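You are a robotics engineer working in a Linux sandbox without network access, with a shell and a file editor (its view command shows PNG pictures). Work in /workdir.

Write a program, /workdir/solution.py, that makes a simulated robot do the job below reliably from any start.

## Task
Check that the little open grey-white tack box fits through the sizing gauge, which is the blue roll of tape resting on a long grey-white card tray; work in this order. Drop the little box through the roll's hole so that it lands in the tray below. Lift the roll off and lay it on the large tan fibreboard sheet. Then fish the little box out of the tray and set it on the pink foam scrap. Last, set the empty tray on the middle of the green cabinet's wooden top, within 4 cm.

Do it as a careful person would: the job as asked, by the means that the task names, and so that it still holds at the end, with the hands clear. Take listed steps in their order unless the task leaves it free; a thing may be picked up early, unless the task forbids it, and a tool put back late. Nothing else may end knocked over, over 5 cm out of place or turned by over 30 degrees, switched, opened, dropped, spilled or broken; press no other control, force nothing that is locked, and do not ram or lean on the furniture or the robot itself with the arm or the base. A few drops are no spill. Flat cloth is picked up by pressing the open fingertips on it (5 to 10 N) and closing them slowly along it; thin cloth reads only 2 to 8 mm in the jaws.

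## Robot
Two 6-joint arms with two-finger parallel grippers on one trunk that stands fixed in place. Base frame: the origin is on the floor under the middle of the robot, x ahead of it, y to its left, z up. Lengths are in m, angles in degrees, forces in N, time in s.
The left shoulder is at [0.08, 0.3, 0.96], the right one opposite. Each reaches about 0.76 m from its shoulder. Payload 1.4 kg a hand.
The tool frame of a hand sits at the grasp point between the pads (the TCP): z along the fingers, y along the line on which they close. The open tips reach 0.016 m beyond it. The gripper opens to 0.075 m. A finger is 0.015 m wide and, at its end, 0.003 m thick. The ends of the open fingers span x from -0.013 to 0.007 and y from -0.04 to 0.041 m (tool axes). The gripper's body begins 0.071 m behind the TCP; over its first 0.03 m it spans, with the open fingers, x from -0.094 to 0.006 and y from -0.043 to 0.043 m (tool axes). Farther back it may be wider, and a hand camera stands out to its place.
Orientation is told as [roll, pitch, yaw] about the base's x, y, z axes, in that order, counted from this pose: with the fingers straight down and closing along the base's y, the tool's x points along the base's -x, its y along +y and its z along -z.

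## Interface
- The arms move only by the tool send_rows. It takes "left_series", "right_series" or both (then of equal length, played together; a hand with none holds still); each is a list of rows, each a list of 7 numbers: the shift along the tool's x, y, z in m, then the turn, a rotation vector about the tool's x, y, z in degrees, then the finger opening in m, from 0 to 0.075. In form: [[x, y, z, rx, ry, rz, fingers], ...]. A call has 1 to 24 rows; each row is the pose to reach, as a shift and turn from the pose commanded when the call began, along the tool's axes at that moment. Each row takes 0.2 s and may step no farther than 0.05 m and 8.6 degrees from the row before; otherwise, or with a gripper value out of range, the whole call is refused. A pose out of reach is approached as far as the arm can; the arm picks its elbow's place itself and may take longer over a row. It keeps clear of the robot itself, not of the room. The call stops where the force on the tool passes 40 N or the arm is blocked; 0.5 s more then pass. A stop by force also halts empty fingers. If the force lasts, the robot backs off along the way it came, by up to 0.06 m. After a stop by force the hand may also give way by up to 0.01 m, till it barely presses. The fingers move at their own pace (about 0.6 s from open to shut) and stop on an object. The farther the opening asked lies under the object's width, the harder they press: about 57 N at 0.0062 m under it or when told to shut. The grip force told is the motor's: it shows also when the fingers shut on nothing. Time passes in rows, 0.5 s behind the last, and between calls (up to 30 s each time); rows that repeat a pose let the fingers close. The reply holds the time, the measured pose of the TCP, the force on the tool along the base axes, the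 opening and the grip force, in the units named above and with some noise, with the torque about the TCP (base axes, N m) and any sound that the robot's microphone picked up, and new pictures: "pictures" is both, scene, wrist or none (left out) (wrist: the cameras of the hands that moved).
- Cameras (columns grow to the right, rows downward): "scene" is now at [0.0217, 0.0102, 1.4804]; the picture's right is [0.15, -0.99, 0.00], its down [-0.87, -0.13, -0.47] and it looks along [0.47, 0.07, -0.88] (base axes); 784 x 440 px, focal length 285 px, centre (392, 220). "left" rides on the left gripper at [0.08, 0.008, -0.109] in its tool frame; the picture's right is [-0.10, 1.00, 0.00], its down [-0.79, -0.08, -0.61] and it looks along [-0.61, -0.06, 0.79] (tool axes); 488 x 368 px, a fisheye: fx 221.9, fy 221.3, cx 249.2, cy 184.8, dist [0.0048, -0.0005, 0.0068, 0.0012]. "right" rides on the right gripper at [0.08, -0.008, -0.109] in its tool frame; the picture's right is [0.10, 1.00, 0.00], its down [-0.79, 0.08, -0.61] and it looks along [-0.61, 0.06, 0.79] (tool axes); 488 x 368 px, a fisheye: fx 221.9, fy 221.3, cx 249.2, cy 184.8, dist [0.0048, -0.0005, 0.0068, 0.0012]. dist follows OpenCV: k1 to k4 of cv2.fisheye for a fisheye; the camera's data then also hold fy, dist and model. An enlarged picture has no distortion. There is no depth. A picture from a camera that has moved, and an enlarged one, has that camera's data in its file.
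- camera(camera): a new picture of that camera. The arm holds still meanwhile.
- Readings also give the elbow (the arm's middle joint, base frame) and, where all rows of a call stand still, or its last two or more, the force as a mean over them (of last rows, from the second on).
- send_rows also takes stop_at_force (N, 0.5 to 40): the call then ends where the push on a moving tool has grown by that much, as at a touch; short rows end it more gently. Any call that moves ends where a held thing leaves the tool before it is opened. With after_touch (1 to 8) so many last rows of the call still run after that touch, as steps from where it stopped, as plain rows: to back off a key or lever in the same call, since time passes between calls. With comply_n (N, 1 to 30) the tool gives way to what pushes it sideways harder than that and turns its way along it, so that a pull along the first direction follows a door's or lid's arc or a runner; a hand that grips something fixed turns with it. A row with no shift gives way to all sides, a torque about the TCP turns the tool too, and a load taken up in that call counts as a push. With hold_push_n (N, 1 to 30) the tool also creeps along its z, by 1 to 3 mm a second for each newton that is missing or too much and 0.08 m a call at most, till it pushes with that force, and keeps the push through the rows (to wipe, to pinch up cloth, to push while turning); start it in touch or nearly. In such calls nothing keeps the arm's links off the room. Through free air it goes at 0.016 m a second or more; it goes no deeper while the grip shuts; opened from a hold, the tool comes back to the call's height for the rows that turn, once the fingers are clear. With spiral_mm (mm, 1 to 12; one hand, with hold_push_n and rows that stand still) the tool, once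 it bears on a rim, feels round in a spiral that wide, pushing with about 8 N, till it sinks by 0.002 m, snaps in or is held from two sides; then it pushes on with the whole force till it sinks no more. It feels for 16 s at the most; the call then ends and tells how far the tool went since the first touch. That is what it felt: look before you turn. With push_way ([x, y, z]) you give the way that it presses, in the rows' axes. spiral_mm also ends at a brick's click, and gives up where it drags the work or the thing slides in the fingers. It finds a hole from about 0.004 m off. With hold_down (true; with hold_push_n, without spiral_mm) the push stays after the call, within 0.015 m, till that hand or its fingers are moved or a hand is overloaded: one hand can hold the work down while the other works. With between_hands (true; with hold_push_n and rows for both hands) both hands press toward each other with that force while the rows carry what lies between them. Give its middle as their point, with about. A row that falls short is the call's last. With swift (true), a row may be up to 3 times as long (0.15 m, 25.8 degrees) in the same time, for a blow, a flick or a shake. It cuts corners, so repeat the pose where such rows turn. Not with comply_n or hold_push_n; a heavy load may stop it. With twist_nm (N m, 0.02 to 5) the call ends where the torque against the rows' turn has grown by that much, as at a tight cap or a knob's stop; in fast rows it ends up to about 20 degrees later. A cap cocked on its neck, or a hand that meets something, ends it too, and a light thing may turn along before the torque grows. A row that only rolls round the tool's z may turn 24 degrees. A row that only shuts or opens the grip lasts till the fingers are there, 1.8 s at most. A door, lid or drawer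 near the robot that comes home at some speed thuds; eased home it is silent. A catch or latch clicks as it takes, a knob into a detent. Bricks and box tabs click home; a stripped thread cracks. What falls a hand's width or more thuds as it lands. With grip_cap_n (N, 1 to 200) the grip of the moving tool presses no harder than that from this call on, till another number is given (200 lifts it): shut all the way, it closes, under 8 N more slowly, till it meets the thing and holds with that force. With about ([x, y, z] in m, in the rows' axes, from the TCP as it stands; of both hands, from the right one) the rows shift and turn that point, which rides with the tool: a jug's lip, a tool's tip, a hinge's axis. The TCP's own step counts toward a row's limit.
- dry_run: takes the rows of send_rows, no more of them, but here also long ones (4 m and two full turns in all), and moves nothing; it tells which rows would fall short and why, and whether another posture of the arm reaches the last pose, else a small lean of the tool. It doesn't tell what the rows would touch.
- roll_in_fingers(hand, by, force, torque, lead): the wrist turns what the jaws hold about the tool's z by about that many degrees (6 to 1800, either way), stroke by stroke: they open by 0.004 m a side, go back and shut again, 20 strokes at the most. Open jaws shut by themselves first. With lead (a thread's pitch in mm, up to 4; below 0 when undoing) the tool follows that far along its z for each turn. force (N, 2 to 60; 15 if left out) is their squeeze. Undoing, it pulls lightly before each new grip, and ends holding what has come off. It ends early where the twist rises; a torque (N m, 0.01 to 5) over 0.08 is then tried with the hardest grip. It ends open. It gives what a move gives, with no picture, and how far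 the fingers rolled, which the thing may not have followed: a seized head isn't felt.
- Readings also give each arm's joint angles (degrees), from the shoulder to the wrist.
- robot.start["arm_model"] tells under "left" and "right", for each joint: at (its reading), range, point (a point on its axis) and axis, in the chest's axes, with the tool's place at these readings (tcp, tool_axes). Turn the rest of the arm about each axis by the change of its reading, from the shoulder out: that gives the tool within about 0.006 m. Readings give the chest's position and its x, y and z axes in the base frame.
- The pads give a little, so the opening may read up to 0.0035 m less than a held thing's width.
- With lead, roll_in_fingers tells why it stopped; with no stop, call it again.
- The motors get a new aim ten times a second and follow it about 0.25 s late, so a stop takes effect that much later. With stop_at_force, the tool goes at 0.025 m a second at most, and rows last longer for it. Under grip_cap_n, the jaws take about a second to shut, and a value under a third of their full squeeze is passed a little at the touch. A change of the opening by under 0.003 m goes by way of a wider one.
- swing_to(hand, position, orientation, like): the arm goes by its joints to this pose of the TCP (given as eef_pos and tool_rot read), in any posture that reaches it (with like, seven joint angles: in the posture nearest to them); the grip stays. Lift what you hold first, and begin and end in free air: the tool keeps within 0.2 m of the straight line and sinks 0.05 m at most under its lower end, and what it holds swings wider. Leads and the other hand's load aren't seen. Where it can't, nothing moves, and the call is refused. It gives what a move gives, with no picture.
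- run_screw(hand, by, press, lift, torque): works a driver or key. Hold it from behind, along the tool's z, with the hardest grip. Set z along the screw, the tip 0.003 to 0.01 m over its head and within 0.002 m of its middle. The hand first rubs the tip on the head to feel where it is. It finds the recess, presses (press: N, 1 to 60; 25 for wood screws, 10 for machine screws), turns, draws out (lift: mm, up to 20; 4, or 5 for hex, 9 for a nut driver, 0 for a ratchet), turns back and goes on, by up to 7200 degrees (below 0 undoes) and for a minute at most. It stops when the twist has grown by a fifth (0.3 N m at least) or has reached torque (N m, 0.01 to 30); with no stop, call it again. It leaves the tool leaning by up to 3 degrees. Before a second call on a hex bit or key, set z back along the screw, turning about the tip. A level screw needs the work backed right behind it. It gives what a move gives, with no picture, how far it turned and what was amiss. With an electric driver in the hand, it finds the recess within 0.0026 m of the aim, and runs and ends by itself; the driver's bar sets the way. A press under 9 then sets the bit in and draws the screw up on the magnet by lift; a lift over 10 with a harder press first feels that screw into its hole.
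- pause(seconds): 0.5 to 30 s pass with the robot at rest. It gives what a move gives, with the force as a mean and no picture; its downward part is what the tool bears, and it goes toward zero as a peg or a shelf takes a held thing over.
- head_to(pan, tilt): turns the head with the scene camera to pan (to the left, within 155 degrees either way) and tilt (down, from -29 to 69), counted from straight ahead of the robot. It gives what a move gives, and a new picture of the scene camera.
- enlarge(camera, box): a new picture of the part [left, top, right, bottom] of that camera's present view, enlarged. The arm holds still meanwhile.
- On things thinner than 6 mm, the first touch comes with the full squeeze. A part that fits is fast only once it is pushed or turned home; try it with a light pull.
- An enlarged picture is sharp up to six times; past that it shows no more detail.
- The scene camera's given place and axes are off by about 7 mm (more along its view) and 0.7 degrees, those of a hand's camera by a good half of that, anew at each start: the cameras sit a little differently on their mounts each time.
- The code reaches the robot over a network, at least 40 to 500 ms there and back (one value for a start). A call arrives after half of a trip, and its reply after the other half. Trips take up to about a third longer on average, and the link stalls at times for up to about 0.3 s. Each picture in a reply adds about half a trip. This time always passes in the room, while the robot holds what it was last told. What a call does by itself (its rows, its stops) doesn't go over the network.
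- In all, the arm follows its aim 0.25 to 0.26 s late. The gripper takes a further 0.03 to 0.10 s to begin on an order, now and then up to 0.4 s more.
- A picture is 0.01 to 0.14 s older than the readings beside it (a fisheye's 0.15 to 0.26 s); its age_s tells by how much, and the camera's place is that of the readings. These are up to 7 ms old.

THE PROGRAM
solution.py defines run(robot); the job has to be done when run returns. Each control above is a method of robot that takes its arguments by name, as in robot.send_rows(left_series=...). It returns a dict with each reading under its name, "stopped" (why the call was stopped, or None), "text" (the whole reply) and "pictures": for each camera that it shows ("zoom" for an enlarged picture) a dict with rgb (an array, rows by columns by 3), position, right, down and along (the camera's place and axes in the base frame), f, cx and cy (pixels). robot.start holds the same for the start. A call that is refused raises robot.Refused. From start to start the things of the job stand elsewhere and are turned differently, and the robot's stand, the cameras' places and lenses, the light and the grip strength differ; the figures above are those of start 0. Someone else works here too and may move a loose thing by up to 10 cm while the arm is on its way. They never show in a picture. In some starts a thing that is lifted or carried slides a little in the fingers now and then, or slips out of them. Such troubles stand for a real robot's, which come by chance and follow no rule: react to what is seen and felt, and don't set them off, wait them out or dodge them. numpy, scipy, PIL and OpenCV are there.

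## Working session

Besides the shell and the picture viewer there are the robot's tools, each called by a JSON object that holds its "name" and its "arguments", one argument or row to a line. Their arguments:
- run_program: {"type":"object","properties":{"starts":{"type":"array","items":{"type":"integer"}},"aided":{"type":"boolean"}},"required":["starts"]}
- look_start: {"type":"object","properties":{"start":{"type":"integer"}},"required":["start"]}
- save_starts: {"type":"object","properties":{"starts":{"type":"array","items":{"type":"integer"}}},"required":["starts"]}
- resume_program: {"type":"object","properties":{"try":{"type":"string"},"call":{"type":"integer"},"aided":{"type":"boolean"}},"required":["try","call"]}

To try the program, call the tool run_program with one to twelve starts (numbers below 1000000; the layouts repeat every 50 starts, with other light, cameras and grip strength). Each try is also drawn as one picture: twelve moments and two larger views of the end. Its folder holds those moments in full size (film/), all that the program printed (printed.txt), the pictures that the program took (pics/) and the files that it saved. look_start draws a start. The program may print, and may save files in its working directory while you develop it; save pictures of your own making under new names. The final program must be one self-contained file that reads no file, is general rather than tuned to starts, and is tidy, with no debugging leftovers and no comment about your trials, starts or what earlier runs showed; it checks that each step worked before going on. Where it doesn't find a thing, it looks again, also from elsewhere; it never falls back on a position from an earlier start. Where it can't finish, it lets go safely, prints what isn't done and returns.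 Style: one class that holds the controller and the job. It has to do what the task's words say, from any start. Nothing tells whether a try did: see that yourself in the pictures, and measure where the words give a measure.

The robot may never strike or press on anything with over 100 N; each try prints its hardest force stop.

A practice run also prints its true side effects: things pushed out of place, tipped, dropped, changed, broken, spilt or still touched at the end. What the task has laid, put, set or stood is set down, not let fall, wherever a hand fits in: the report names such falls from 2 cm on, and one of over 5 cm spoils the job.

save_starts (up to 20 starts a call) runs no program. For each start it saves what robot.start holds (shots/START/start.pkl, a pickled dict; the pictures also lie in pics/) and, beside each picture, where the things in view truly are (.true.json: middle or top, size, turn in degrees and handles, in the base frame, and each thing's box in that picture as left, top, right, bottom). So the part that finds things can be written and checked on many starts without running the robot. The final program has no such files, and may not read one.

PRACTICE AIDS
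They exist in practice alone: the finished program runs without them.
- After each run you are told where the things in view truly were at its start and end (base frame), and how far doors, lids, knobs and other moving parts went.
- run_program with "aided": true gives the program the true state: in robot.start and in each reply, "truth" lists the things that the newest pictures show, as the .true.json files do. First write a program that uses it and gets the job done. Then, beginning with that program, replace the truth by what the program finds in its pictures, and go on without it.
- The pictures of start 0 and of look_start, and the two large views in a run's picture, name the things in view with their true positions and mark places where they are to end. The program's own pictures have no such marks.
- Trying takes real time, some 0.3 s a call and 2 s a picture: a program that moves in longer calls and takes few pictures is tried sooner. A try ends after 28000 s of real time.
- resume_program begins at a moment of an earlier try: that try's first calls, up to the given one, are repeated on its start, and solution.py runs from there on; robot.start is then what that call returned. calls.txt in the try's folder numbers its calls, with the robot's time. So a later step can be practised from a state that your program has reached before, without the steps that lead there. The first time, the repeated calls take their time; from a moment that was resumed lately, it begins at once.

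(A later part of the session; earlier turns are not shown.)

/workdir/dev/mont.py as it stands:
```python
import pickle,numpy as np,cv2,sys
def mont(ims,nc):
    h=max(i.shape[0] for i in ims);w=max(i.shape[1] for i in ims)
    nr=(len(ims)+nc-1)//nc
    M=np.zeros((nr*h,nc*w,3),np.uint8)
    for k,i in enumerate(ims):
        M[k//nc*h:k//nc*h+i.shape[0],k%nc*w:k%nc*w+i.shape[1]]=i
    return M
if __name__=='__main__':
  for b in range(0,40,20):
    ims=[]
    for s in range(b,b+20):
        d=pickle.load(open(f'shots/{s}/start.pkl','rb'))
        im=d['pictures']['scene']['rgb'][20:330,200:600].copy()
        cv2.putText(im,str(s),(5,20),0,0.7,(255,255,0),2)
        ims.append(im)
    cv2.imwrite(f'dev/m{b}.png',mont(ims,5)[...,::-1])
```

```bash
cd /workdir; sed -n 860,1270p dev/main.py
```

```text
        Only the hand's own thing may come between the fingers.  With a seat, it is carried there.
        """
        carried = None if seat is None else own
        room = np.full(len(tools), 0.05)
        for name in SOLIDS:
            if name in self.things and name != carried:
                points = carry_points(self.things[name], self.shell[name])
                points = points[points[:, 2] > self.things[name][2, 3]]
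                room = np.minimum(room, self.hand_distance(local_points(tools, points), gap, name == own).min(-1))
                if carried:
                    inside = local_points(tools @ seat, points)
                    room = np.minimum(room, self.solid_distance(carried, inside, hollow=False).min(-1))
        return np.minimum(room, self.camera_room(tools, carried))

    def camera_room(self, tools, carried=None):
        """The room under the hand's camera and the back of its body."""
        camera = carry_points(tools, CAMERA[None])[:, 0]
        heel = carry_points(tools, np.array([[-0.094, y, -0.064] for y in (-0.07, 0.07)]))
        room = np.minimum(camera[:, 2] - CAMERA_RADIUS, heel[..., 2].min(-1)) - TOP_Z
        for name in SOLIDS:
            if name in self.things and name != carried:
                distance = self.solid_distance(name, local_points(self.things[name], camera), hollow=False)
                room = np.minimum(room, distance - CAMERA_RADIUS - 0.004)
        return room

    def reach_cost(self, hand, tools, lift, carried=None):
        """How poorly the arm suits each pose and a straight lift from it; infinite where it cannot."""
        stretch, _, room = self.posture(hand, tools)
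        raised_stretch, _, raised_room = self.posture(hand, shifted(tools, UP * lift))
        stretch, room = np.minimum(stretch, raised_stretch), np.minimum(room, raised_room)
        camera = self.camera_room(tools, carried)
        other = np.linalg.norm(tools[:, :2, 3] - [0.28, -0.3 * SIDE[hand]], axis=1)
        possible = ((stretch > 0.002) & (room > 3) & (camera > 0.005) & (other > 0.21)
                    & (carry_points(tools, CAMERA[None])[:, 0, 0] > 0.16))
        tilt = np.degrees(np.arctan2(-tools[:, 2, 0], -tools[:, 2, 2]))
        cost = (1.5 * np.maximum(1 - stretch / 0.03, 0) ** 2 + np.maximum(1 - room / 25, 0) ** 2
                + 3 * np.maximum(1 - camera / 0.025, 0) ** 2 + ((tilt - 24) / 35) ** 2)
        return np.where(possible, cost, np.inf)

    @staticmethod
    def room_cost(room):
        return np.where(room > -0.002, 4 * np.maximum(1 - room / 0.007, 0) ** 2, np.inf)

    def holds(self, name):
        """Where a solid can be held: point between the tips at its middle height, closing way, width, openings, cost."""
        frame, size = self.things[name], SIZE[name]
        middle = frame[:3, 3]
        if name == "roll":
            for out in circle(24) @ frame[:3, :3].T:
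                for sign in (-1, 1):
                    yield middle + out * (size[0] - WALL[name]) / 2, sign * out, WALL[name], (0.046,), 0.0
            return
        up = np.abs(frame[2, :3]).argmax()
        for close, run in itertools.permutations({0, 1, 2} - {up}):
            way, along = frame[:3, close], frame[:3, run]
            for sign in (-1, 1):
                if name == "box":
                    openings = [min(OPEN, size[close] + spare) for spare in (0.03, 0.016, 0.011)]
                    for share in (0, -0.15, 0.15, -0.3, 0.3):
                        cost = 0.5 * (size[close] > 0.04) + 8 * share ** 2
                        yield middle + along * share * size[run], sign * way, size[close], openings, cost
                if frame[2, 2] > 0.7:
                    shares = (0, -0.2, 0.2) if name == "box" else (0, -0.15, 0.15, -0.3, 0.3)
                    for side, share in itertools.product((-1, 1), shares):
                        out = (size[close] - WALL[name]) / 2 - 0.6 * TAPER[name]
                        point = middle + way * side * out + along * share * size[run]
                        square = sign * unit(way - frame[:3, 2] * side * np.tan(np.radians(FLARE[name])))
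                        if name == "box":
                            yield point, square, WALL[name], (0.016, 0.011), 2.0 + 8 * share ** 2
                        else:
                            yield point, square, WALL[name], (0.03,), 0.3 * (close == 0) + 4 * share ** 2

    def grasps(self, name):
        """The grasps of a solid that an arm can take, cheapest first: cost, hand, tool pose, opening, width."""
        frame = self.things[name]
        thickness = np.abs(frame[2, :3]) @ SIZE[name] if lean(frame[:3, :3]) < 1 else SIZE[name][2]
        found = []
        for point, way, width, openings, cost in self.holds(name):
            depth = min(0.019, thickness - (0.005 if width == WALL[name] else 0.003))
            depth -= 0.006 * np.abs(np.sin(np.radians(TILTS)))[:, None]
            forward = unit(np.cross(way, UP))
            rotations = np.c_[forward, way, np.cross(forward, way)] @ turn("y", -TILTS) @ DOWN
            tips = point + UP * (thickness / 2 - depth) + forward * 0.55 * depth * np.tan(np.radians(TILTS))[:, None]
            tools = pose(tips - rotations @ TIP, rotations)
            lift = self.free_level(name) - tips[0, 2]
            for missed in self.missed:
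                alike = np.linalg.norm(twist(rotations @ missed[:3, :3].T), axis=1) < 20
                cost = cost + 1.5 * (alike & (np.linalg.norm((tools - missed)[:, :3, 3], axis=1) < 0.012))
            costs = {hand: cost + self.reach_cost(hand, tools, lift) for hand in SIDE}
            if not np.isfinite(list(costs.values())).any():
                continue
            rooms = np.array([self.room_cost(self.clearance(tools, opening, name)) + 0.15 * k
                              for k, opening in enumerate(openings)])
            for hand, total in costs.items():
                total = total + rooms.min(0)
                found += [(total[i], hand, tools[i], openings[rooms[:, i].argmin()], width)
                          for i in np.flatnonzero(np.isfinite(total))]
        return sorted(found, key=lambda grasp: grasp[0])

    def free_level(self, name):
        """The height above which fingers are clear of a thing and of whatever it lies in."""
        if name == "box" and "tray" in self.things and self.box_in_tray():
            return self.height("tray")
        return self.height(name)

    def spots(self, name, goal):
        """Where a thing's bottom may come for a goal, what each spot costs, and the cost of covering each cell."""
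        top = self.depth_map("top")
        cover = 20.0 * (top < 0)
        for flat in FLATS:
            if flat in self.things:
                inside = self.depth_map(flat) > 0
                cover += 5.0 * ~inside if flat == goal else 8.0 * inside
        if goal == "roll":
            depths = np.array([0.022, 0.018, 0.014, 0.010])
            points = np.array([[*self.things["roll"][:2, 3], self.height("roll") - depth] for depth in depths])
            return points, (depths[0] - depths) * 80, np.zeros(MAP_SHAPE)
        if goal == "tray":
            return np.array([[*self.things["tray"][:2, 3], self.height("tray")]]), np.zeros(1), cover
        if goal in SIDE:
            points = self.floor_plan[::12, ::12].reshape(-1, 3) - UP * FLAT
            points = points[self.on_map(top, points) > self.radius(name) + 0.03]
            for other in SOLIDS:
                if other != name and other in self.things:
                    distance = self.solid_distance(other, local_points(self.things[other], points), hollow=False)
                    points = points[distance > self.radius(name) + 0.02]
            reach = {hand: np.linalg.norm((points - self.shoulder(hand))[:, :2], axis=1) for hand in SIDE}
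            cost = ((reach[goal] - 0.45) / 0.06) ** 2 + (np.maximum(np.maximum(*reach.values()) - 0.55, 0) / 0.06) ** 2
            cost += self.on_map(cover, points)
            best = np.argsort(cost)[:40]
            return points[best], cost[best], cover
        middle = self.things[goal][:3, 3]
        step = 0.01 if goal == "sheet" else 0.007
        offsets = np.array([[x, y, 0] for x, y in itertools.product(np.arange(-9, 10) * step, repeat=2)])
        distance = np.linalg.norm(offsets, axis=1)
        cost = (distance / (2.4 * step)) ** 2
        if goal == "top":
            points, allowed = middle * [1, 1, 0] + UP * TOP_Z + offsets, distance < 0.026
        else:
            points = middle + offsets
            depth = self.on_map(self.depth_map(goal), points)
            cost += 400 * np.maximum(MARGIN[goal] + 0.008 - depth, 0)
            allowed = (depth > 0.6 * MARGIN[goal]) & (self.on_map(top, points) > 0.5 * self.radius(name))
            cover += 4.0 * (np.linalg.norm(self.floor_plan - self.things["top"][:3, 3], axis=2) < 0.075)
        return points[allowed], cost[allowed], cover

    def placement(self, hand, name, seat, opening, goal, spots, limit=np.inf, near=None):
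        """The cheapest tool pose that puts a thing, held as seat tells, at a goal: cost and pose, or None."""
        points, point_cost, cover = spots
        headings = np.arange(-150.0, 151.0, 5.0 if goal == "roll" else 10.0)
        sideways = np.degrees(np.arcsin(seat[1, 2])) if abs(seat[1, 2]) < 0.4 else 0.0
        tilt_rotations = turn("x", sideways) @ turn("y", -TILTS) @ DOWN
        leans = np.degrees(np.arccos(np.clip((tilt_rotations @ seat[:3, :3])[:, 2, 2], -1, 1)))
        lean_cost = self.lean_cost(name, goal, leans)
        usable = np.isfinite(lean_cost)
        if not usable.any() or not len(points):
            return None
        rotations = (turn("z", headings)[:, None] @ tilt_rotations[usable]).reshape(-1, 3, 3)
        turned = rotations @ seat[:3, :3]
        cost = np.tile(lean_cost[usable], len(headings))
        if goal == "roll":
            cost += (1 - (turned[:, :, 0] @ self.things["tray"][:3, 0]) ** 2) ** 0.7 * 8
        if near is not None:
            cost += np.linalg.norm(twist(rotations @ near[:3, :3].T), axis=1) / 30
        cost = cost[:, None] + point_cost
        which, where = np.nonzero(cost < limit)
        if not len(which):
            return None
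        drop = -(turned[:, 2] @ self.shell[name].T).min(1)
        fingers = rotations[:, 2] @ (TIP - seat[:3, 3]) - 0.007 * np.abs(rotations[:, 2, 0])
        frames = pose(points[where] + UP * np.maximum(drop, -fingers)[which, None], turned[which])
        tools = frames @ np.linalg.inv(seat)
        cost = cost[which, where] + self.reach_cost(hand, tools, 0.025 if goal == "roll" else 0.012, name)
        order = np.argsort(cost)
        best = None
        footprint = np.vstack([self.shell[name][::8] * share for share in (1.0, 0.6)])
        for first in range(0, len(order), 150):
            batch = order[first:first + 150]
            batch = batch[cost[batch] < limit]
            if not len(batch):
                break
            room = self.clearance(tools[batch], opening, name, seat) - (0.0 if goal in SOLIDS else 0.008)
            total = (cost[batch] + self.room_cost(room)
                     + self.on_map(cover, carry_points(frames[batch], footprint)).mean(1))
            if total.min() < limit:
                limit = total.min()
                best = (limit, tools[batch[total.argmin()]])
        return best

    @staticmethod
    def lean_cost(name, goal, leans):
        """The cost of letting a thing go at these angles from upright."""
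        most = 14 if goal == "roll" else 36 if name == "box" else 22
        cost = np.where(leans < most, (leans / (5 if goal == "roll" else 9)) ** 2, np.inf)
        if name == "box" and goal in SIDE and leans.min() > most:
            return np.where(np.abs(leans - 90) < 16, 4 + ((leans - 90) / 9) ** 2, np.inf)
        return cost

    def plan(self, name, goal):
        """The best grasp for taking a thing to a goal, with that goal.

        Where that would be a strain, the thing first goes to a free spot, for the arm nearer the goal to take it anew.
        """
        grasps = self.grasps(name)
        helper = min(SIDE, key=lambda hand: np.linalg.norm(self.things[goal][:3, 3] - self.shoulder(hand)))
        choices = [(goal, 18.0), (helper, 25.0), (goal, 60.0)]
        for aim, limit in choices[::2] + choices[1:2] if self.relayed else choices:
            spots, best = self.spots(name, aim), None
            for cost, hand, tool, opening, width in grasps[:400]:
                if cost >= limit:
                    break
                seat = np.linalg.inv(tool) @ self.things[name]
                result = self.placement(hand, name, seat, self.release_gap(width), aim, spots, limit - cost)
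                if result:
                    best, limit = (hand, tool, opening, width, aim), cost + result[0]
            if best:
                return best
        return None

    @staticmethod
    def release_gap(width):
        return width + (0.009 if width > 0.03 else 0.016)

    # -------------------------------------------------------------- manipulation

    def pick(self, name, hand, tool, opening, width):
        """Take a thing by a planned grasp and lift it clear.  True if it is in the fingers."""
        clear = self.free_level(name) - (tool @ pose(TIP))[2, 3]
        above = lambda height: self.within_reach(hand, shifted(tool, UP * (clear + height)))
        reachable = lambda: np.isfinite(self.reach_cost(hand, tool[None], clear - 0.01)[0])
        self.gap[hand] = opening if hand in self.mount else 0.06
        if not self.travel(hand, above(0.045)):
            return False
        if hand not in self.mount:
            self.calibrate_camera(hand)
        if not (self.look_at(hand, name) and reachable()):
            return False
        self.gap[hand] = opening
        for _ in range(3):
            if not self.approach(hand, above(0.014), (0.004, 0.01), 1):
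                return False
            before = self.hand_pose(hand)
            if not (self.look_at(hand, name) and reachable()):
                return False
            if np.linalg.norm((self.hand_pose(hand) - before)[:2, 3]) < 0.004:
                break
        if not (self.approach(hand, above(0.008), (0.0015, 0.005))
                and self.approach(hand, tool, (0.003, 0.0025), 2, stop_at_force=20)):
            return False
        gap = self.grip(hand, 0.0, grip_cap_n=40 if name == "roll" else 25)
        too_thick = gap > width + (0.006 if name == "roll" else 0.002 if width == WALL[name] else 0.0)
        if too_thick or not self.holding(hand, width):
            self.grip(hand, opening)
            return False
        gripping = shifted(tool, UP * (self.hand_pose(hand) - tool)[2, 3])
        self.held = (hand, name, np.linalg.inv(gripping) @ self.things[name])
        if not (self.rise(hand, clear + 0.018) and self.holding(hand, width)):
            return False
        self.look_in_hand(hand)
        return True

    def holding(self, hand, width):
        return self.reading[hand + "_finger_gap"] > max(0.0008, width - 0.01) and self.reading[hand + "_grip_force"] > 4

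    def place(self, name, hand, width, goal):
        """Carry the held thing to its goal, line it up there by sight, and let it go."""
        opening = self.release_gap(width)
        sunk = lambda tool: (self.height("roll") - carry_points(tool @ self.held[2], self.shell[name])[:, 2].min()
                             if goal == "roll" else 0.0)
        tool = None
        for height in (0.03, 0.012, None) if goal == "roll" else (0.025, None):
            result = self.placement(hand, name, self.held[2], opening, goal, self.spots(name, goal), near=tool)
            if result is None:
                return False
            tool = result[1]
            if height is None:
                break
            hover = self.within_reach(hand, shifted(tool, UP * (sunk(tool) + height)))
            far = np.linalg.norm((hover - self.hand_pose(hand))[:2, 3]) > 0.025
            if not (self.travel(hand, hover) if far else self.approach(hand, hover, (0.002, 0.006), 1)):
                return False
            if not self.holding(hand, width):
                return False
            self.look_in_hand(hand)
            if goal in SOLIDS + FLATS and not self.look_at(hand, goal) and (goal in SOLIDS or not self.missed):
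                return False
        hover = self.within_reach(hand, shifted(tool, UP * (sunk(tool) + 0.009)))
        if not self.approach(hand, hover, (0.0015 if goal == "roll" else 0.004, 0.005)):
            return False
        if goal == "roll":
            if not self.approach(hand, tool, (0.003, 0.005), 2, stop_at_force=20):
                return False
            self.box_dropped = True
        else:
            self.lower(hand, tool)
        self.let_go(hand, opening)
        return True

    def lower(self, hand, tool):
        """Sink past the pose at which the held thing touches down, till it has swung level on the pads and stands."""
        _, name, seat = self.held
        frame, pivot = tool @ seat, (tool @ pose(PIVOT))[:3, 3]
        points = carry_points(frame, self.shell[name])
        level = pivot[2] + ((points - pivot) @ (levelled(frame[:3, :3]) @ frame[:3, :3].T)[2]).min()
        fingers = (tool @ pose(TIP))[2, 3] - 0.007 * abs(tool[2, 0]) - 0.002
        sink = min(min(level, fingers) - points[:, 2].min(), self.camera_room(tool[None], name)[0] - 0.006)
        goal = shifted(tool, -UP * (max(sink, 0.0) + 0.003))
        for _ in range(2):
            arrived = self.approach(hand, goal, (0.006, 0.004), 1, stop_at_force=15)
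            if arrived or self.hand_pose(hand)[2, 3] < goal[2, 3] + 0.006:
                break

    def let_go(self, hand, opening, slipped=False):
        self.held, self.slipped = None, slipped
        self.grip(hand, opening)
        self.rise(hand, 0.04)

    def give_up(self, hand, name, width):
        """After a failed move, stand whatever is still held on a free spot and open the fingers."""
        if not self.held:
            return
        opening = self.release_gap(width)
        for goal in (hand, *SIDE):
            if self.holding(hand, width):
                result = self.placement(hand, name, self.held[2], opening, goal, self.spots(name, goal))
                if result and self.travel(hand, self.within_reach(hand, shifted(result[1], 0.02 * UP))):
                    self.lower(hand, result[1])
                    break
        self.let_go(hand, opening, slipped=not self.holding(hand, width))

    def transfer(self, name, goal):
        """One attempt to take a thing to its goal.  False if no way to do so is in reach."""
        plan = self.plan(name, goal)
        if plan is None:
            return False
        hand, tool, opening, width, aim = plan
        if not (self.pick(name, hand, tool, opening, width) and self.place(name, hand, width, aim)):
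            self.missed.append(tool)
            self.give_up(hand, name, width)
        elif aim != goal:
            self.relayed = True
        return True

    # ----------------------------------------------------------------------- job

    def roll_on_tray(self):
        return "roll" in self.things and self.height("roll") > TOP_Z + 0.04

    def box_in_tray(self):
        if "box" not in self.things:
            return self.box_dropped
        x, y, z = local_points(self.things["tray"], self.things["box"][None, :3, 3])[0]
        return abs(x) < SIZE["tray"][0] / 2 - 0.008 and abs(y) < SIZE["tray"][1] / 2 - 0.008 and z < 0.014

    def is_done(self, name, goal, strictness=1.0):
        """Whether the last survey shows a thing at its goal: in the tray, or standing level and well inside."""
        if not {"top", "tray", goal} <= set(self.things):
            return False
        if goal == "roll":
            return self.box_in_tray()
        if name not in self.things or name == "box" and self.box_in_tray():
            return False
        frame = self.things[name]
        if goal == "tray":
            x, y, _ = local_points(self.things["tray"], frame[None, :3, 3])[0]
            return self.roll_on_tray() and abs(x) < 0.035 and abs(y) < 0.018
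        upright = abs(frame[2, 2]) if name == "roll" else frame[2, 2]
        if upright < 0.98 or self.height(name) > TOP_Z + SIZE[name][2] + 0.01:
            return False
        if goal == "top":
            return np.linalg.norm((frame - self.things["top"])[:2, 3]) < 0.04 - 0.012 * strictness
        return self.on_map(self.depth_map(goal), frame[:3, 3]) > MARGIN[goal] * strictness

    def do_step(self, name, goal):
        """Act and survey again until a step is seen to be done.

        A thing that has merely fallen onto its place is set down anew, and a roll that has left the tray goes back on
        it before the box is dropped.
        """
        self.missed, self.relayed, self.slipped = [], False, False
        for _ in range(10):
            if self.is_done(name, goal) and (goal == "roll" or not self.slipped):
                return True
            move = ("roll", "tray") if goal == "roll" and not self.is_done("roll", "tray") else (name, goal)
            if not ({"top", "tray", name, goal} <= set(self.things) and self.transfer(*move)):
                break
            self.survey()
            if goal == "roll":
                self.box_dropped = "box" not in self.things or self.is_done(name, goal)
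        return self.is_done(name, goal, 0.4)

    def work(self):
        steps = [("box", "roll", "drop the box through the roll into the tray"),
                 ("roll", "sheet", "lay the roll on the fibreboard sheet"),
                 ("box", "foam", "set the box on the foam scrap"),
                 ("tray", "top", "set the tray on the middle of the top")]
        self.survey()
        for index, (name, goal, _) in enumerate(steps + steps[1:]):
            if not self.do_step(name, goal):
                left = steps[index:] if index < len(steps) else [steps[index - len(steps) + 1]]
                print("Not done: " + "; ".join(words for _, _, words in left) + ".")
                return
        print("Done: the box passed the gauge, and roll, box and tray are in their places.")


def run(robot):
    Gauger(robot).work()
```

```bash
cd /workdir; cat dev/tail.py dev/drop.py dev/mk dev/lg dev/sv; ls runs | tail -30
```

```text
# ---- dev harness
import pickle, time, traceback
LOG=open('log.txt','w',buffering=1)
def log(*a): print(*a,file=LOG)
NAMES={'small tack box':'box','white card tray':'tray','tan fibreboard sheet':'sheet','pink foam offcut':'foam','green cabinet worktop':'top','masking tape':'roll'}
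class Spy:
    def __init__(s, robot): s.r=robot; s.start=robot.start; s.Refused=robot.Refused; s.n=0; s.calls=[]; s.truth={}
    def __getattr__(s, k):
        f=getattr(s.r,k)
        def g(**kw):
            r=f(**kw); s.n+=1
            s.calls.append((s.n,k,kw,{a:b for a,b in r.items() if a!='pictures'}))
            if r.get('pictures'): s.truth={NAMES[t['name']]:t for t in r.get('truth',[]) if t['name'] in NAMES}
            if r.get('stopped'): log(f'[{s.n}] STOP', r['stopped'])
            snd=[l for l in r['text'].split('\n') if 'sound' in l or 'hear' in l]
            if snd: log(f'[{s.n}]',snd)
            return r
        return g
def _f(T): return 'None' if T is None else '(%.3f %.3f %.3f y%.0f t%.0f)'%(*T[:3,3],np.degrees(np.arctan2(T[1,0],T[0,0])),np.degrees(np.arccos(np.clip(T[2,2],-1,1))))
def _t(T): return '(%.3f %.3f %.3f h%.0f s%.0f t%.0f)'%(*T[:3,3],*(Rotation.from_matrix(T[:3,:3]@DOWN).as_euler('ZXY',degrees=True)*[1,1,-1]))
def _v(v,k=1e3): return '['+' '.join('%.1f'%(x*k) for x in v)+']'
class Dev(Gauger):
    k=0;fits=[]
    def p(s,*a): log(f'[{s.robot.n}]',*a)
    def err(s,name):
        t=s.robot.truth.get(name)
        if not t or name not in s.things or 'centre' not in t: return ''
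        return 'ERR'+_v(s.things[name][:3,3]-t['centre'])+'t%d'%t.get('tilt',0)
    def fit(s,name,picture,guess,*a,**kw):
        T,q=super().fit(name,picture,guess,*a,**kw)
        s.lastq=q
        s.fits.append(dict(n=s.robot.n,name=name,picture=picture,guess=guess,a=a,kw=kw,T=T,q=q,things=dict(s.things),outline=dict(s.outline)))
        return T,q
    qs=[]
    def refine(s,name,picture,frame,prior,*a):
        T,q=super().refine(name,picture,frame,prior,*a);s.qs.append(q)
        if len(a)==2 and frame is prior and s.held: s.fits.append(dict(n=s.robot.n,name=name,picture=picture,guess=prior,a=('hand',),kw={},T=T,q=q,things=dict(s.things),outline=dict(s.outline)))
        return T,q
    def survey(s):
        n=s.robot.n;r=super().survey(); s.p('survey',len(s.things)==6 or 'False',s.robot.n-n,' '.join(k+_f(v)+(s.err(k) if k in SOLIDS else '') for k,v in s.things.items())); return r
    def plan(s,name,goal):
        t=time.time();r=super().plan(name,goal); s.p('plan',name,goal,r and (r[0],_t(r[1]),round(float(r[2]),3),float(r[3]),r[4]),'%.1fs'%(time.time()-t)); return r
    def calibrate_camera(s,hand):
        super().calibrate_camera(hand); s.p('  mount',hand,_v(s.mount.get(hand,np.full(3,np.nan))))
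    def look_at(s,hand,name,*a,**kw):
        A=s.hand_pose(hand);r=super().look_at(hand,name,*a,**kw);B=s.hand_pose(hand)
        s.p('  look',name,r,'q%.2f'%s.lastq,'b%.2f'%s.qs[-1] if name=='box' and s.box_in_tray() else '',_v((B-A)[:3,3]),_v(twist(B[:3,:3]@A[:3,:3].T),1),'bias',_v(s.bias[hand][0]),_v(twist(s.bias[hand][1]),1),s.err(s.held[1]) if s.held else ''); return r
    def look_in_hand(s,hand,*a,**kw):
        A=s.held[2];r=super().look_in_hand(hand,*a,**kw);B=s.held[2]
        s.p('  inhand',B is not A,'q%.2f'%max(s.qs[-5:]),_v((B-A)[:3,3]),_v(twist(B[:3,:3]@A[:3,:3].T),1),'gap',s.reading[hand+'_finger_gap'],s.err(s.held[1])); return r
    def approach(s,hand,tool,*a,**kw):
        n=s.robot.n;r=super().approach(hand,tool,*a,**kw)
        s.p('    appr',r,_t(tool),'miss',_v((s.hand_pose(hand)-tool)[:3,3]),'calls',s.robot.n-n,'F',_v(s.reading[hand+'_force'],1)); return r
    def grip(s,hand,gap,**kw):
        r=super().grip(hand,gap,**kw); s.p('  grip',round(gap,3),r,s.reading[hand+'_grip_force']); return r
    def let_go(s,hand,*a,**kw):
        if 'truth' in s.robot.start:
            s.robot.camera(camera=hand); t=s.robot.truth.get(s.held[1]); s.p('  letgo',s.held[1],s.err(s.held[1]),t and (t['centre'],t['foot_top_z'],t['yaw']))
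        return super().let_go(hand,*a,**kw)
    def give_up(s,*a):
        s.p('GIVE UP',a[:2]);print('GIVE UP',s.robot.n,a[:2]); return super().give_up(*a)
def run(robot):
    sp=Spy(robot)
    if not {'left','right'}<=set(robot.start.get('pictures') or {}):
        st=dict(robot.start);st['pictures']={h:robot.camera(camera=h)['pictures'][h] for h in SIDE};sp.start=st
    d=Dev(sp);t=time.time()
    try:
        d.work()
        #EXTRA
    except Exception: traceback.print_exc(file=__import__('sys').stdout)
    pickle.dump(d.fits,open('fits.pkl','wb'));pickle.dump(d.robot.calls,open('calls.pkl','wb'))

# ---- simulated slips (dev only)
class Dev(Dev):
    dropped={('tray','top')};step=None
    def transfer(s,name,goal):
        s.step=(name,goal);return super().transfer(name,goal)
    def send(s,hand,aims,**o):
        if s.held and len(aims)>=4 and s.step not in s.dropped and np.linalg.norm((aims[-1]-aims[0])[:2,3])>0.04 and not o:
            s.dropped.add(s.step)
            rng=np.random.default_rng(int(s.robot.start['pictures']['scene']['rgb'].sum())+len(s.dropped))
            f=rng.uniform(0.45,0.95) if s.step[1]=='roll' else rng.uniform(0.15,0.6) if s.step[0]=='roll' else rng.uniform(0.15,0.9)
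            k=max(1,int(round(f*len(aims))))
            super().send(hand,aims[:k]);g=s.reading[hand+'_finger_gap']
            s.p('SLIP',s.step,'f%.2f'%f,_f(s.things[s.held[1]]))
            s.gap[hand]=min(OPEN,g+0.012);super().send(hand,s.aim[hand][None])
            s.gap[hand]=0.0;super().send(hand,s.aim[hand][None])
            s.aim[hand]=s.read_pose(hand);s.trim[hand]=np.zeros(3)
            return False
        return super().send(hand,aims,**o)
#!/bin/bash
cd /workdir; cat dev/main.py dev/tail.py > solution.py
#!/bin/bash
# lg run from to
awk -v a=$2 -v b=$3 '{n=$1; gsub(/[\[\]]/,"",n); if (n+0>=a && n+0<=b) print}' /workdir/runs/$1/log.txt | sed -e 's/top([^)]*) //' | cut -c1-${4:-200}
#!/bin/bash
# short view of a run: surveys (box/roll only), plans, slips, failures
grep -E "SLIP|survey|plan|look .* False|GIVE|letgo|grip 0.0 |STOP" /workdir/runs/$1/log.txt | sed -E 's/ (sheet|foam|top)\([^)]*\)//g; s/ tray\([^)]*\)ERR[^ ]* [^ ]* [^ ]*//; s/\[0.0 0.0 0.0\] \[0.0 0.0 0.0\] //; s/: the force on.*//; s/; the commanded.*//' | awk -v a=${2:-0} -v b=${3:-9999} '{n=substr($1,2)+0} n>=a&&n<=b' | cut -c1-${4:-170}
013_start138
013_start139
013_start157
013_start167
013_start189
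013_start207
013_start84
014_start100
014_start101
014_start102
014_start103
014_start104
014_start105
014_start108
014_start110
015_start110
016_start110
017_start111
017_start112
017_start113
018_start114
018_start115
018_start116
018_start156
018_start159
018_start171
018_start175
018_start179
018_start188
018_start217
```

```bash
cd /workdir; cp dev/main.py dev/main_v4.py; grep -E "survey|plan|look|GIVE|SLIP" runs/018_start114/log.txt | sed -E 's/ (sheet|foam|top)\([^)]*\)//g' | cut -c1-210 | head -50; echo; dev/sv 018_start156 | head -30
```

```text
[13] survey True 13 roll(0.559 -0.059 0.912 y-0 t0)ERR[0.1 5.5 0.5]t0 tray(0.559 -0.058 0.885 y45 t0)ERR[-0.5 5.5 0.0]t0 box(0.508 -0.174 0.878 y164 t0)ERR[0.9 5.3 0.0]t0
[13] plan box roll ('right', '(0.510 -0.174 0.890 h-16 s0 t34)', 0.066, 0.036, 'roll') 0.1s
[17]   look box True q0.91  [-0.4 3.4 0.2] [-0.2 0.6 -0.3] bias [-0.5 -3.4 -0.2] [0.0 -0.6 0.3] 
[20]   look box True q0.89  [-0.2 1.5 0.2] [-0.1 0.0 0.1] bias [-0.7 -4.9 -0.4] [0.1 -0.6 0.2] 
[33] SLIP ('box', 'roll') f0.56 (0.523 -0.136 0.964 y-174 t1)
[37] GIVE UP ('right', 'box')
[48] survey True 6 roll(0.559 -0.059 0.912 y-0 t0)ERR[0.2 5.5 0.5]t0 tray(0.558 -0.058 0.885 y45 t0)ERR[-0.6 5.6 0.0]t0 box(0.529 -0.150 0.878 y176 t0)ERR[16.3 1.3 -15.0]t32
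[48] plan box roll ('right', '(0.522 -0.166 0.892 h-4 s-0 t34)', 0.016, 0.0015, 'roll') 0.2s
[51]   look box False q0.49  [0.0 0.0 0.0] [0.0 0.0 0.0] bias [-0.7 -4.9 -0.4] [0.1 -0.6 0.2] 
[51] GIVE UP ('right', 'box')
[59] survey True 8 roll(0.559 -0.059 0.912 y-0 t0)ERR[0.1 5.5 0.5]t0 tray(0.558 -0.058 0.885 y45 t0)ERR[-0.6 5.6 0.0]t0 box(0.529 -0.150 0.878 y176 t0)ERR[16.3 1.3 -15.0]t32
[59] plan box roll ('right', '(0.522 -0.166 0.892 h-4 s-0 t34)', 0.016, 0.0015, 'roll') 0.4s
[62]   look box True q0.50  [12.0 -1.8 -13.2] [-3.7 4.1 -5.9] bias [-11.7 0.2 12.8] [2.5 -5.6 6.1] 
[67]   look box True q0.51  [8.9 0.7 -6.2] [2.5 2.3 -2.2] bias [-20.5 1.9 19.0] [-0.6 -7.3 8.1] 
[70]   look box False q0.58  [0.0 0.0 0.0] [0.0 0.0 0.0] bias [-20.5 1.9 19.0] [-0.6 -7.3 8.1] 
[70] GIVE UP ('right', 'box')
[78] survey True 8 roll(0.559 -0.059 0.912 y-0 t0)ERR[0.2 5.5 0.5]t0 tray(0.558 -0.058 0.885 y45 t0)ERR[-0.5 5.6 0.0]t0 box(0.529 -0.150 0.878 y176 t0)ERR[16.3 1.2 -15.0]t32
[78] plan box roll ('right', '(0.529 -0.156 0.889 h86 s-0 t38)', 0.075, 0.05, 'roll') 0.2s
[81]   look box False q0.41  [0.0 0.0 0.0] [0.0 0.0 0.0] bias [-20.5 1.9 19.0] [-0.6 -7.3 8.1] 
[81] GIVE UP ('right', 'box')
[89] survey True 8 roll(0.559 -0.059 0.912 y-0 t0)ERR[0.2 5.5 0.5]t0 tray(0.558 -0.058 0.885 y45 t0)ERR[-0.6 5.6 0.0]t0 box(0.529 -0.150 0.878 y176 t0)ERR[16.3 1.2 -15.0]t32
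[89] plan box roll ('right', '(0.529 -0.156 0.889 h86 s-0 t38)', 0.075, 0.05, 'roll') 1.0s
[92]   look box False q0.42  [0.0 0.0 0.0] [0.0 0.0 0.0] bias [-20.5 1.9 19.0] [-0.6 -7.3 8.1] 
[92] GIVE UP ('right', 'box')
[100] survey True 8 roll(0.559 -0.059 0.912 y-0 t0)ERR[0.2 5.5 0.5]t0 tray(0.558 -0.058 0.885 y45 t0)ERR[-0.6 5.6 0.0]t0 box(0.529 -0.150 0.878 y-4 t0)ERR[16.3 1.2 -15.0]t32
[100] plan box roll ('right', '(0.529 -0.152 0.890 h-94 s0 t22)', 0.075, 0.05, 'roll') 0.4s
[104]   look box False q0.64  [0.0 0.0 0.0] [0.0 0.0 0.0] bias [-20.5 1.9 19.0] [-0.6 -7.3 8.1] 
[104] GIVE UP ('right', 'box')
[112] survey True 8 roll(0.559 -0.059 0.912 y-0 t0)ERR[0.2 5.5 0.5]t0 tray(0.558 -0.058 0.885 y45 t0)ERR[-0.5 5.6 0.0]t0 box(0.529 -0.150 0.878 y176 t0)ERR[16.3 1.3 -15.0]t32
[112] plan box roll ('right', '(0.553 -0.157 0.892 h86 s0 t30)', 0.016, 0.0015, 'roll') 0.7s
[115]   look box False q0.44  [0.0 0.0 0.0] [0.0 0.0 0.0] bias [-20.5 1.9 19.0] [-0.6 -7.3 8.1] 
[115] GIVE UP ('right', 'box')
[123] survey True 8 roll(0.559 -0.059 0.912 y-0 t0)ERR[0.2 5.5 0.5]t0 tray(0.558 -0.058 0.885 y45 t0)ERR[-0.6 5.6 0.0]t0 box(0.529 -0.150 0.878 y-4 t0)ERR[16.3 1.2 -15.0]t32
[123] plan box roll ('right', '(0.523 -0.166 0.892 h-4 s-0 t26)', 0.016, 0.0015, 'roll') 0.4s
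[126]   look box True q0.51  [15.6 -2.9 3.9] [1.6 10.5 0.5] bias [-34.7 9.2 15.1] [-4.4 -17.2 7.3] 
[131]   look box False q0.78  [0.0 0.0 0.0] [0.0 0.0 0.0] bias [-34.7 9.2 15.1] [-4.4 -17.2 7.3] 
[131] GIVE UP ('right', 'box')
[139] survey True 8 roll(0.559 -0.059 0.912 y-0 t0)ERR[0.1 5.4 0.5]t0 tray(0.558 -0.058 0.885 y45 t0)ERR[-0.5 5.6 0.0]t0 box(0.529 -0.150 0.878 y176 t0)ERR[16.2 1.2 -15.0]t32
[139] plan box roll ('right', '(0.527 -0.166 0.892 h-4 s-0 t6)', 0.016, 0.0015, 'roll') 0.3s
[142]   look box True q0.63  [4.7 -1.9 6.4] [2.1 3.9 0.8] bias [-38.6 12.4 8.7] [-7.2 -20.6 6.2] 
[147]   look box True q0.55  [-12.0 2.5 -3.0] [1.6 -0.3 0.2] bias [-27.9 6.4 11.7] [-8.7 -20.0 5.7] 
[150]   look box True q0.58  [-0.7 0.8 3.5] [-0.7 -1.8 -0.1] bias [-27.4 5.4 8.2] [-7.6 -18.4 5.9] 
[170]   look roll False q0.81  [0.0 0.0 0.0] [0.0 0.0 0.0] bias [-27.4 5.4 8.2] [-7.6 -18.4 5.9] ERR[20.3 11.8 -9.5]t18
[170] GIVE UP ('right', 'box')
[188] survey True 8 roll(0.561 -0.057 0.912 y-0 t0)ERR[0.0 5.2 0.5]t0 tray(0.560 -0.057 0.885 y47 t0)ERR[-0.6 5.4 0.0]t0 box(0.419 -0.053 0.878 y4 t0)ERR[0.2 4.6 0.0]t0
[188] plan box roll ('right', '(0.416 -0.054 0.890 h4 s0 t18)', 0.066, 0.036, 'roll') 0.2s
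[191]   look box True q0.52  [8.5 -12.3 9.6] [5.6 -0.3 6.9] bias [-27.1 20.4 -1.4] [-11.0 -15.6 -2.0] 
[196]   look box False q0.41  [0.0 0.0 0.0] [0.0 0.0 0.0] bias [-27.1 20.4 -1.4] [-11.0 -15.6 -2.0] 
[196] GIVE UP ('right', 'box')
[204] survey True 8 roll(0.561 -0.057 0.912 y-0 t0)ERR[0.0 5.2 0.5]t0 tray(0.560 -0.057 0.885 y47 t0)ERR[-0.5 5.4 0.0]t0 box(0.419 -0.053 0.878 y4 t0)ERR[0.2 4.6 0.0]t0

[13] survey True 13 roll(0.567 0.016 0.912 y-0 t0)ERR[-3.8 10.4 0.5]t0 box(0.518 -0.086 0.878 y147 t0)ERR[-2.5 10.4 0.0]t0
[13] plan box roll ('right', '(0.512 -0.082 0.889 h-33 s0 t42)', 0.052, 0.036, 'roll') 0.1s
[28]   grip 0.0 0.0349 20.4
[33] SLIP ('box', 'roll') f0.75 (0.552 -0.015 0.968 y-159 t1)
[37] GIVE UP ('right', 'box')
[38]   letgo box ERR[0.7 13.1 33.0]t0 ([0.552, -0.028, 0.933], [0.925, 0.941], -160.0)
[68] survey False 26 roll(0.567 0.016 0.912 y0 t0)ERR[-3.8 10.0 0.5]t0
[68] plan roll sheet ('left', '(0.576 0.063 0.922 h-15 s-0 t38)', 0.046, 0.0165, 'sheet') 0.2s
[87]   grip 0.0 0.019 37.0
[92] SLIP ('roll', 'sheet') f0.18 (0.525 0.031 0.937 y-12 t3)
[96] GIVE UP ('left', 'roll')
[97]   letgo roll ERR[27.4 -15.4 43.1]t19 ([0.502, 0.044, 0.9], [0.865, 0.934], -149.0)
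[108] survey True 7 roll(0.499 0.053 0.900 y179 t19)ERR[-3.0 8.7 -0.2]t19 box(0.423 0.081 0.884 y16 t13)ERR[-0.2 11.5 -7.7]t25
[108] plan roll sheet ('left', '(0.494 0.010 0.922 h-4 s-14 t22)', 0.046, 0.0165, 'sheet') 81.1s
[124]   grip 0.0 0.019 35.6
[140]   letgo roll ERR[1.1 5.5 -0.2]t10 ([0.375, 0.095, 0.893], [0.868, 0.918], 177.0)
[152] survey False 8 roll(0.374 0.103 0.891 y0 t8)ERR[-2.1 7.7 -2.4]t10
[152] plan roll sheet ('left', '(0.327 0.118 0.895 h-105 s8 t26)', 0.046, 0.0165, 'sheet') 0.2s
[168]   grip 0.0 0.0181 33.4
[184]   letgo roll ERR[-2.4 7.9 -1.5]t9 ([0.401, 0.081, 0.895], [0.871, 0.92], -162.0)
[196] survey False 8 roll(0.392 0.094 0.890 y0 t8)ERR[-1.3 8.3 -3.6]t10
[196] plan roll sheet ('left', '(0.436 0.085 0.907 h-105 s8 t26)', 0.046, 0.0165, 'sheet') 0.2s
[214]   grip 0.0 0.0181 32.1
[236]   letgo roll ERR[-5.8 6.7 0.5]t11 ([0.407, 0.082, 0.895], [0.871, 0.918], -123.0)
[268] survey True 28 roll(0.397 0.094 0.883 y-0 t0)ERR[3.3 9.2 -11.5]t10 box(0.611 0.024 0.892 y45 t90)ERR[167.8 -42.3 12.0]t0
[268] plan box foam None 0.1s
```

```bash
cd /workdir; dev/sv 018_start171 | head -40; echo; grep -E "survey|plan|look|GIVE|SLIP|appr" runs/018_start217/log.txt | sed -E 's/ (sheet|foam|top)\([^)]*\)//g' | cut -c1-210 | tail -22
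```

```text
[14] survey True 14 roll(0.648 -0.156 0.912 y-0 t0)ERR[-1.9 -5.5 0.5]t0 box(0.529 -0.007 0.878 y128 t0)ERR[-0.7 -4.6 0.0]t0
[14] plan box roll ('right', '(0.528 -0.007 0.888 h38 s0 t46)', 0.075, 0.05, 'roll') 0.4s
[31]   grip 0.0 0.0483 25.4
[36] SLIP ('box', 'roll') f0.78 (0.612 -0.115 0.967 y136 t2)
[40] GIVE UP ('right', 'box')
[41]   letgo box ERR[34.7 -32.3 72.7]t90 ([0.577, -0.083, 0.895], [0.87, 0.92], -59.0)
[53] survey True 8 roll(0.648 -0.156 0.912 y-0 t0)ERR[-1.9 -5.4 0.5]t0 box(0.576 -0.087 0.895 y162 t90)ERR[-1.3 -4.0 0.0]t90
[53] plan box roll ('right', '(0.573 -0.089 0.918 h30 s-0 t34)', 0.046, 0.016, 'right') 0.1s
[69]   grip 0.0 0.015 25.4
[82]   letgo box ERR[3.3 0.9 -7.1]t88 ([0.527, -0.053, 0.898], [0.87, 0.925], 19.0)
[94] survey True 8 roll(0.648 -0.156 0.912 y-0 t0)ERR[-1.9 -5.4 0.5]t0 box(0.521 -0.059 0.895 y13 t90)ERR[-1.1 -3.7 0.0]t90
[94] plan box roll ('right', '(0.519 -0.060 0.918 h34 s0 t26)', 0.046, 0.016, 'right') 0.2s
[119]   grip 0.0 0.015 26.4
[132]   letgo box ERR[2.1 1.0 -4.6]t89 ([0.531, -0.051, 0.895], [0.87, 0.921], -103.0)
[144] survey True 8 roll(0.648 -0.156 0.912 y-0 t0)ERR[-1.9 -5.5 0.5]t0 box(0.530 -0.055 0.895 y105 t90)ERR[-0.8 -3.9 0.0]t90
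[144] plan box roll ('right', '(0.528 -0.056 0.918 h30 s0 t26)', 0.046, 0.016, 'right') 0.2s
[160]   grip 0.0 0.0147 25.8
[175]   letgo box ERR[-0.4 -4.1 0.6]t90 ([0.531, -0.048, 0.896], [0.87, 0.922], -149.0)
[189] survey True 10 roll(0.648 -0.156 0.912 y-0 t0)ERR[-2.0 -5.5 0.5]t0 box(0.531 -0.051 0.895 y2 t90)ERR[-1.1 -4.2 0.0]t90
[189] plan box roll ('right', '(0.528 -0.053 0.918 h31 s0 t30)', 0.046, 0.016, 'right') 0.2s
[203]   grip 0.0 0.015 25.6
[216]   letgo box ERR[-0.1 -3.5 -0.3]t90 ([0.533, -0.047, 0.895], [0.87, 0.92], -158.0)
[228] survey True 8 roll(0.648 -0.156 0.912 y-0 t0)ERR[-1.9 -5.4 0.5]t0 box(0.531 -0.051 0.895 y171 t90)ERR[-1.5 -3.7 0.0]t90
[228] plan box roll ('right', '(0.529 -0.052 0.918 h30 s0 t30)', 0.046, 0.016, 'right') 0.2s
[242]   grip 0.0 0.015 25.2
[253]   letgo box ERR[1.8 -5.5 0.5]t90 ([0.531, -0.046, 0.895], [0.87, 0.92], -126.0)
[265] survey True 8 roll(0.648 -0.156 0.912 y-0 t0)ERR[-1.9 -5.4 0.5]t0 box(0.531 -0.050 0.895 y153 t90)ERR[-1.5 -4.2 0.0]t90
[265] plan box roll ('right', '(0.528 -0.052 0.918 h30 s0 t30)', 0.046, 0.016, 'right') 0.2s
[279]   grip 0.0 0.0147 26.4
[294]   letgo box ERR[-0.4 -6.4 1.2]t90 ([0.532, -0.045, 0.895], [0.87, 0.92], -119.0)
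[306] survey True 8 roll(0.648 -0.156 0.912 y-0 t0)ERR[-1.9 -5.4 0.5]t0 box(0.530 -0.049 0.895 y151 t90)ERR[-1.5 -3.6 0.0]t90
[306] plan box roll ('right', '(0.528 -0.050 0.918 h30 s0 t30)', 0.046, 0.016, 'right') 0.2s
[330]   grip 0.0 0.015 25.9
[341]   letgo box ERR[-0.2 -5.3 -1.0]t91 ([0.53, -0.047, 0.896], [0.87, 0.922], -170.0)
[353] survey True 8 roll(0.648 -0.156 0.912 y-0 t0)ERR[-1.9 -5.4 0.5]t0 box(0.532 -0.051 0.895 y177 t90)ERR[1.1 -3.9 0.0]t90
[353] plan box roll ('right', '(0.529 -0.052 0.918 h19 s0 t34)', 0.046, 0.016, 'right') 0.2s
[367]   grip 0.0 0.015 25.8
[382]   letgo box ERR[-0.6 -3.6 -0.4]t90 ([0.533, -0.049, 0.896], [0.87, 0.922], 32.0)
[394] survey True 8 roll(0.648 -0.156 0.912 y-0 t0)ERR[-1.9 -5.4 0.5]t0 box(0.530 -0.054 0.895 y164 t90)ERR[-0.8 -4.1 0.0]t90
[394] plan box roll ('right', '(0.528 -0.056 0.918 h32 s0 t30)', 0.046, 0.016, 'right') 0.2s

[120]   look roll True q0.95  [3.5 -3.3 6.0] [-0.2 0.2 -0.0] bias [1.6 9.6 -14.1] [-0.6 3.8 0.1] 
[122]     appr True (0.510 0.058 0.952 h30 s-15 t26) miss [-0.9 -0.4 -2.1] calls 2 F [-1.7 0.4 -1.3]
[123]   look roll True q0.94  [0.3 0.5 -0.3] [-0.1 0.1 0.0] bias [1.6 9.1 -13.9] [-0.5 3.8 0.1] 
[125]     appr True (0.510 0.058 0.946 h30 s-15 t26) miss [0.2 -0.9 3.6] calls 2 F [2.5 -1.3 1.7]
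[129]     appr True (0.510 0.058 0.894 h30 s-15 t26) miss [0.9 -1.4 2.3] calls 4 F [2.2 -2.1 3.1]
[138]   look sheet True q0.87  [-2.0 7.3 -2.5] [-0.1 -1.3 1.5] bias [4.9 2.3 -11.3] [-0.7 5.0 -1.4] ERR[-0.8 2.3 0.4]t2
[142]     appr True (0.535 0.198 0.905 h-10 s-0 t22) miss [1.7 0.6 1.3] calls 4 F [-5.9 1.7 -2.5]
[146]     appr True (0.535 0.198 0.892 h-10 s-0 t22) miss [2.3 -0.0 4.3] calls 4 F [5.0 -0.1 4.4]
[163] survey True 12 roll(0.536 0.155 0.882 y-0 t0)ERR[-0.8 4.8 -1.5]t0 tray(0.583 -0.050 0.885 y44 t0)ERR[-2.7 4.1 0.0]t0 box(0.579 -0.043 0.882 y42 t180)ERR[-1.6 3.9 0.0]t180
[163] plan box foam ('left', '(0.582 -0.046 0.892 h-48 s0 t50)', 0.075, 0.05, 'right') 0.1s
[167]   look box True q0.75 b0.64 [-6.5 -1.6 31.2] [-2.8 -3.4 -0.2] bias [9.5 7.2 -42.5] [-0.2 9.4 -1.3] 
[169]     appr True (0.579 -0.044 0.924 h-48 s0 t50) miss [0.5 -1.4 1.3] calls 2 F [6.6 -3.1 0.6]
[170]   look box False q0.74 b0.74 [0.0 0.0 0.0] [0.0 0.0 0.0] bias [9.5 7.2 -42.5] [-0.2 9.4 -1.3] 
[170] GIVE UP ('left', 'box')
[179] survey True 9 roll(0.536 0.155 0.882 y-0 t0)ERR[-0.7 4.8 -1.5]t0 tray(0.581 -0.048 0.885 y44 t0)ERR[-2.4 4.1 0.0]t0 box(0.577 -0.041 0.882 y42 t180)ERR[-1.2 3.7 0.0]t180
[179] plan box foam ('left', '(0.580 -0.044 0.892 h-48 s0 t50)', 0.075, 0.05, 'right') 0.1s
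[183]   look box True q0.74 b0.65 [7.1 -3.0 15.3] [-1.4 -2.3 -0.0] bias [1.9 5.9 -57.8] [-0.2 12.0 -1.3] 
[190]     appr True (0.580 -0.044 0.924 h-48 s0 t50) miss [1.3 0.5 10.5] calls 7 F [-13.1 7.5 0.1]
[191]   look box False q0.72 b0.00 [-11.3 14.7 -39.4] [-2.5 0.1 2.1] bias [19.4 -0.3 -18.4] [1.7 13.3 -3.6] 
[191] GIVE UP ('left', 'box')
[201] survey True 10 roll(0.536 0.155 0.882 y-0 t0)ERR[-0.7 4.8 -1.5]t0 tray(0.578 -0.047 0.885 y43 t0)ERR[-2.5 4.8 0.0]t0 box(0.574 -0.040 0.882 y41 t180)ERR[-0.9 4.1 0.0]t180
[201] plan box foam None 0.2s
```

```bash
cd /workdir/dev; cat show.py; python show.py ../runs/018_start217 165 192 tray
```

```text
from main import *
import pickle,sys
from mont import mont
def overlay(g,name,T,c,size=440,guess=None,zoom=1.5):
    r=g.radius(name);centre=T[:3,3]
    d=np.linalg.norm(centre-c['position']);along=unit(centre-c['position']);right=unit(np.cross(c['down'],along))
    v=dict(position=c['position'],right=right,down=np.cross(along,right),along=along,f=size/2/(zoom*r)*d,cx=size/2,cy=size/2)
    grid=np.dstack(np.meshgrid(np.arange(size),np.arange(size)))
    px=project(c,c['position']+rays(v,grid));im=sample(c['rgb'],px)*in_picture(c,px)[...,None]
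    im=np.ascontiguousarray(im[:,:,::-1]).astype(np.uint8)
    for F,col in ((guess,(0,255,255)),(T,(0,0,255))):
        if F is None: continue
        try: P,p,nm,K,sh=g.seen_edges(name,F,c,v)
        except Exception as e: continue
        for q in p: cv2.circle(im,(int(q[0]*4),int(q[1]*4)),5 if col[1]==0 else 3,col,-1,cv2.LINE_AA,2)
    return im
class R: pass
def blank():
    r=R();r.start=pickle.load(open('/workdir/shots/0/start.pkl','rb'));return Gauger(r)
if __name__=='__main__':
    # show.py rundir [n_from n_to] [names]
    F=pickle.load(open(sys.argv[1]+'/fits.pkl','rb'));a,b=(int(sys.argv[2]),int(sys.argv[3])) if len(sys.argv)>3 else (0,1e9)
    names=sys.argv[4].split(',') if len(sys.argv)>4 else None
    g=blank();ims=[]
    for i,f in enumerate(F):
        if a<=f['n']<=b and (names is None or f['name'] in names) and f['name']!='top':
            g.things=f['things'];g.outline=f['outline']
            im=overlay(g,f['name'],f['T'],f['picture'],360,f['guess'] if 'tool' in f['picture'] else None,1.8)
            cv2.putText(im,f"#{i} [{f['n']}] {f['name']} q{f['q']:.2f}",(4,16),0,.55,(0,255,0),2);ims.append(im)
    print(len(ims));cv2.imwrite('/workdir/dev/a.png',mont(ims[:20],4 if len(ims)<=12 else 5))
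5
```

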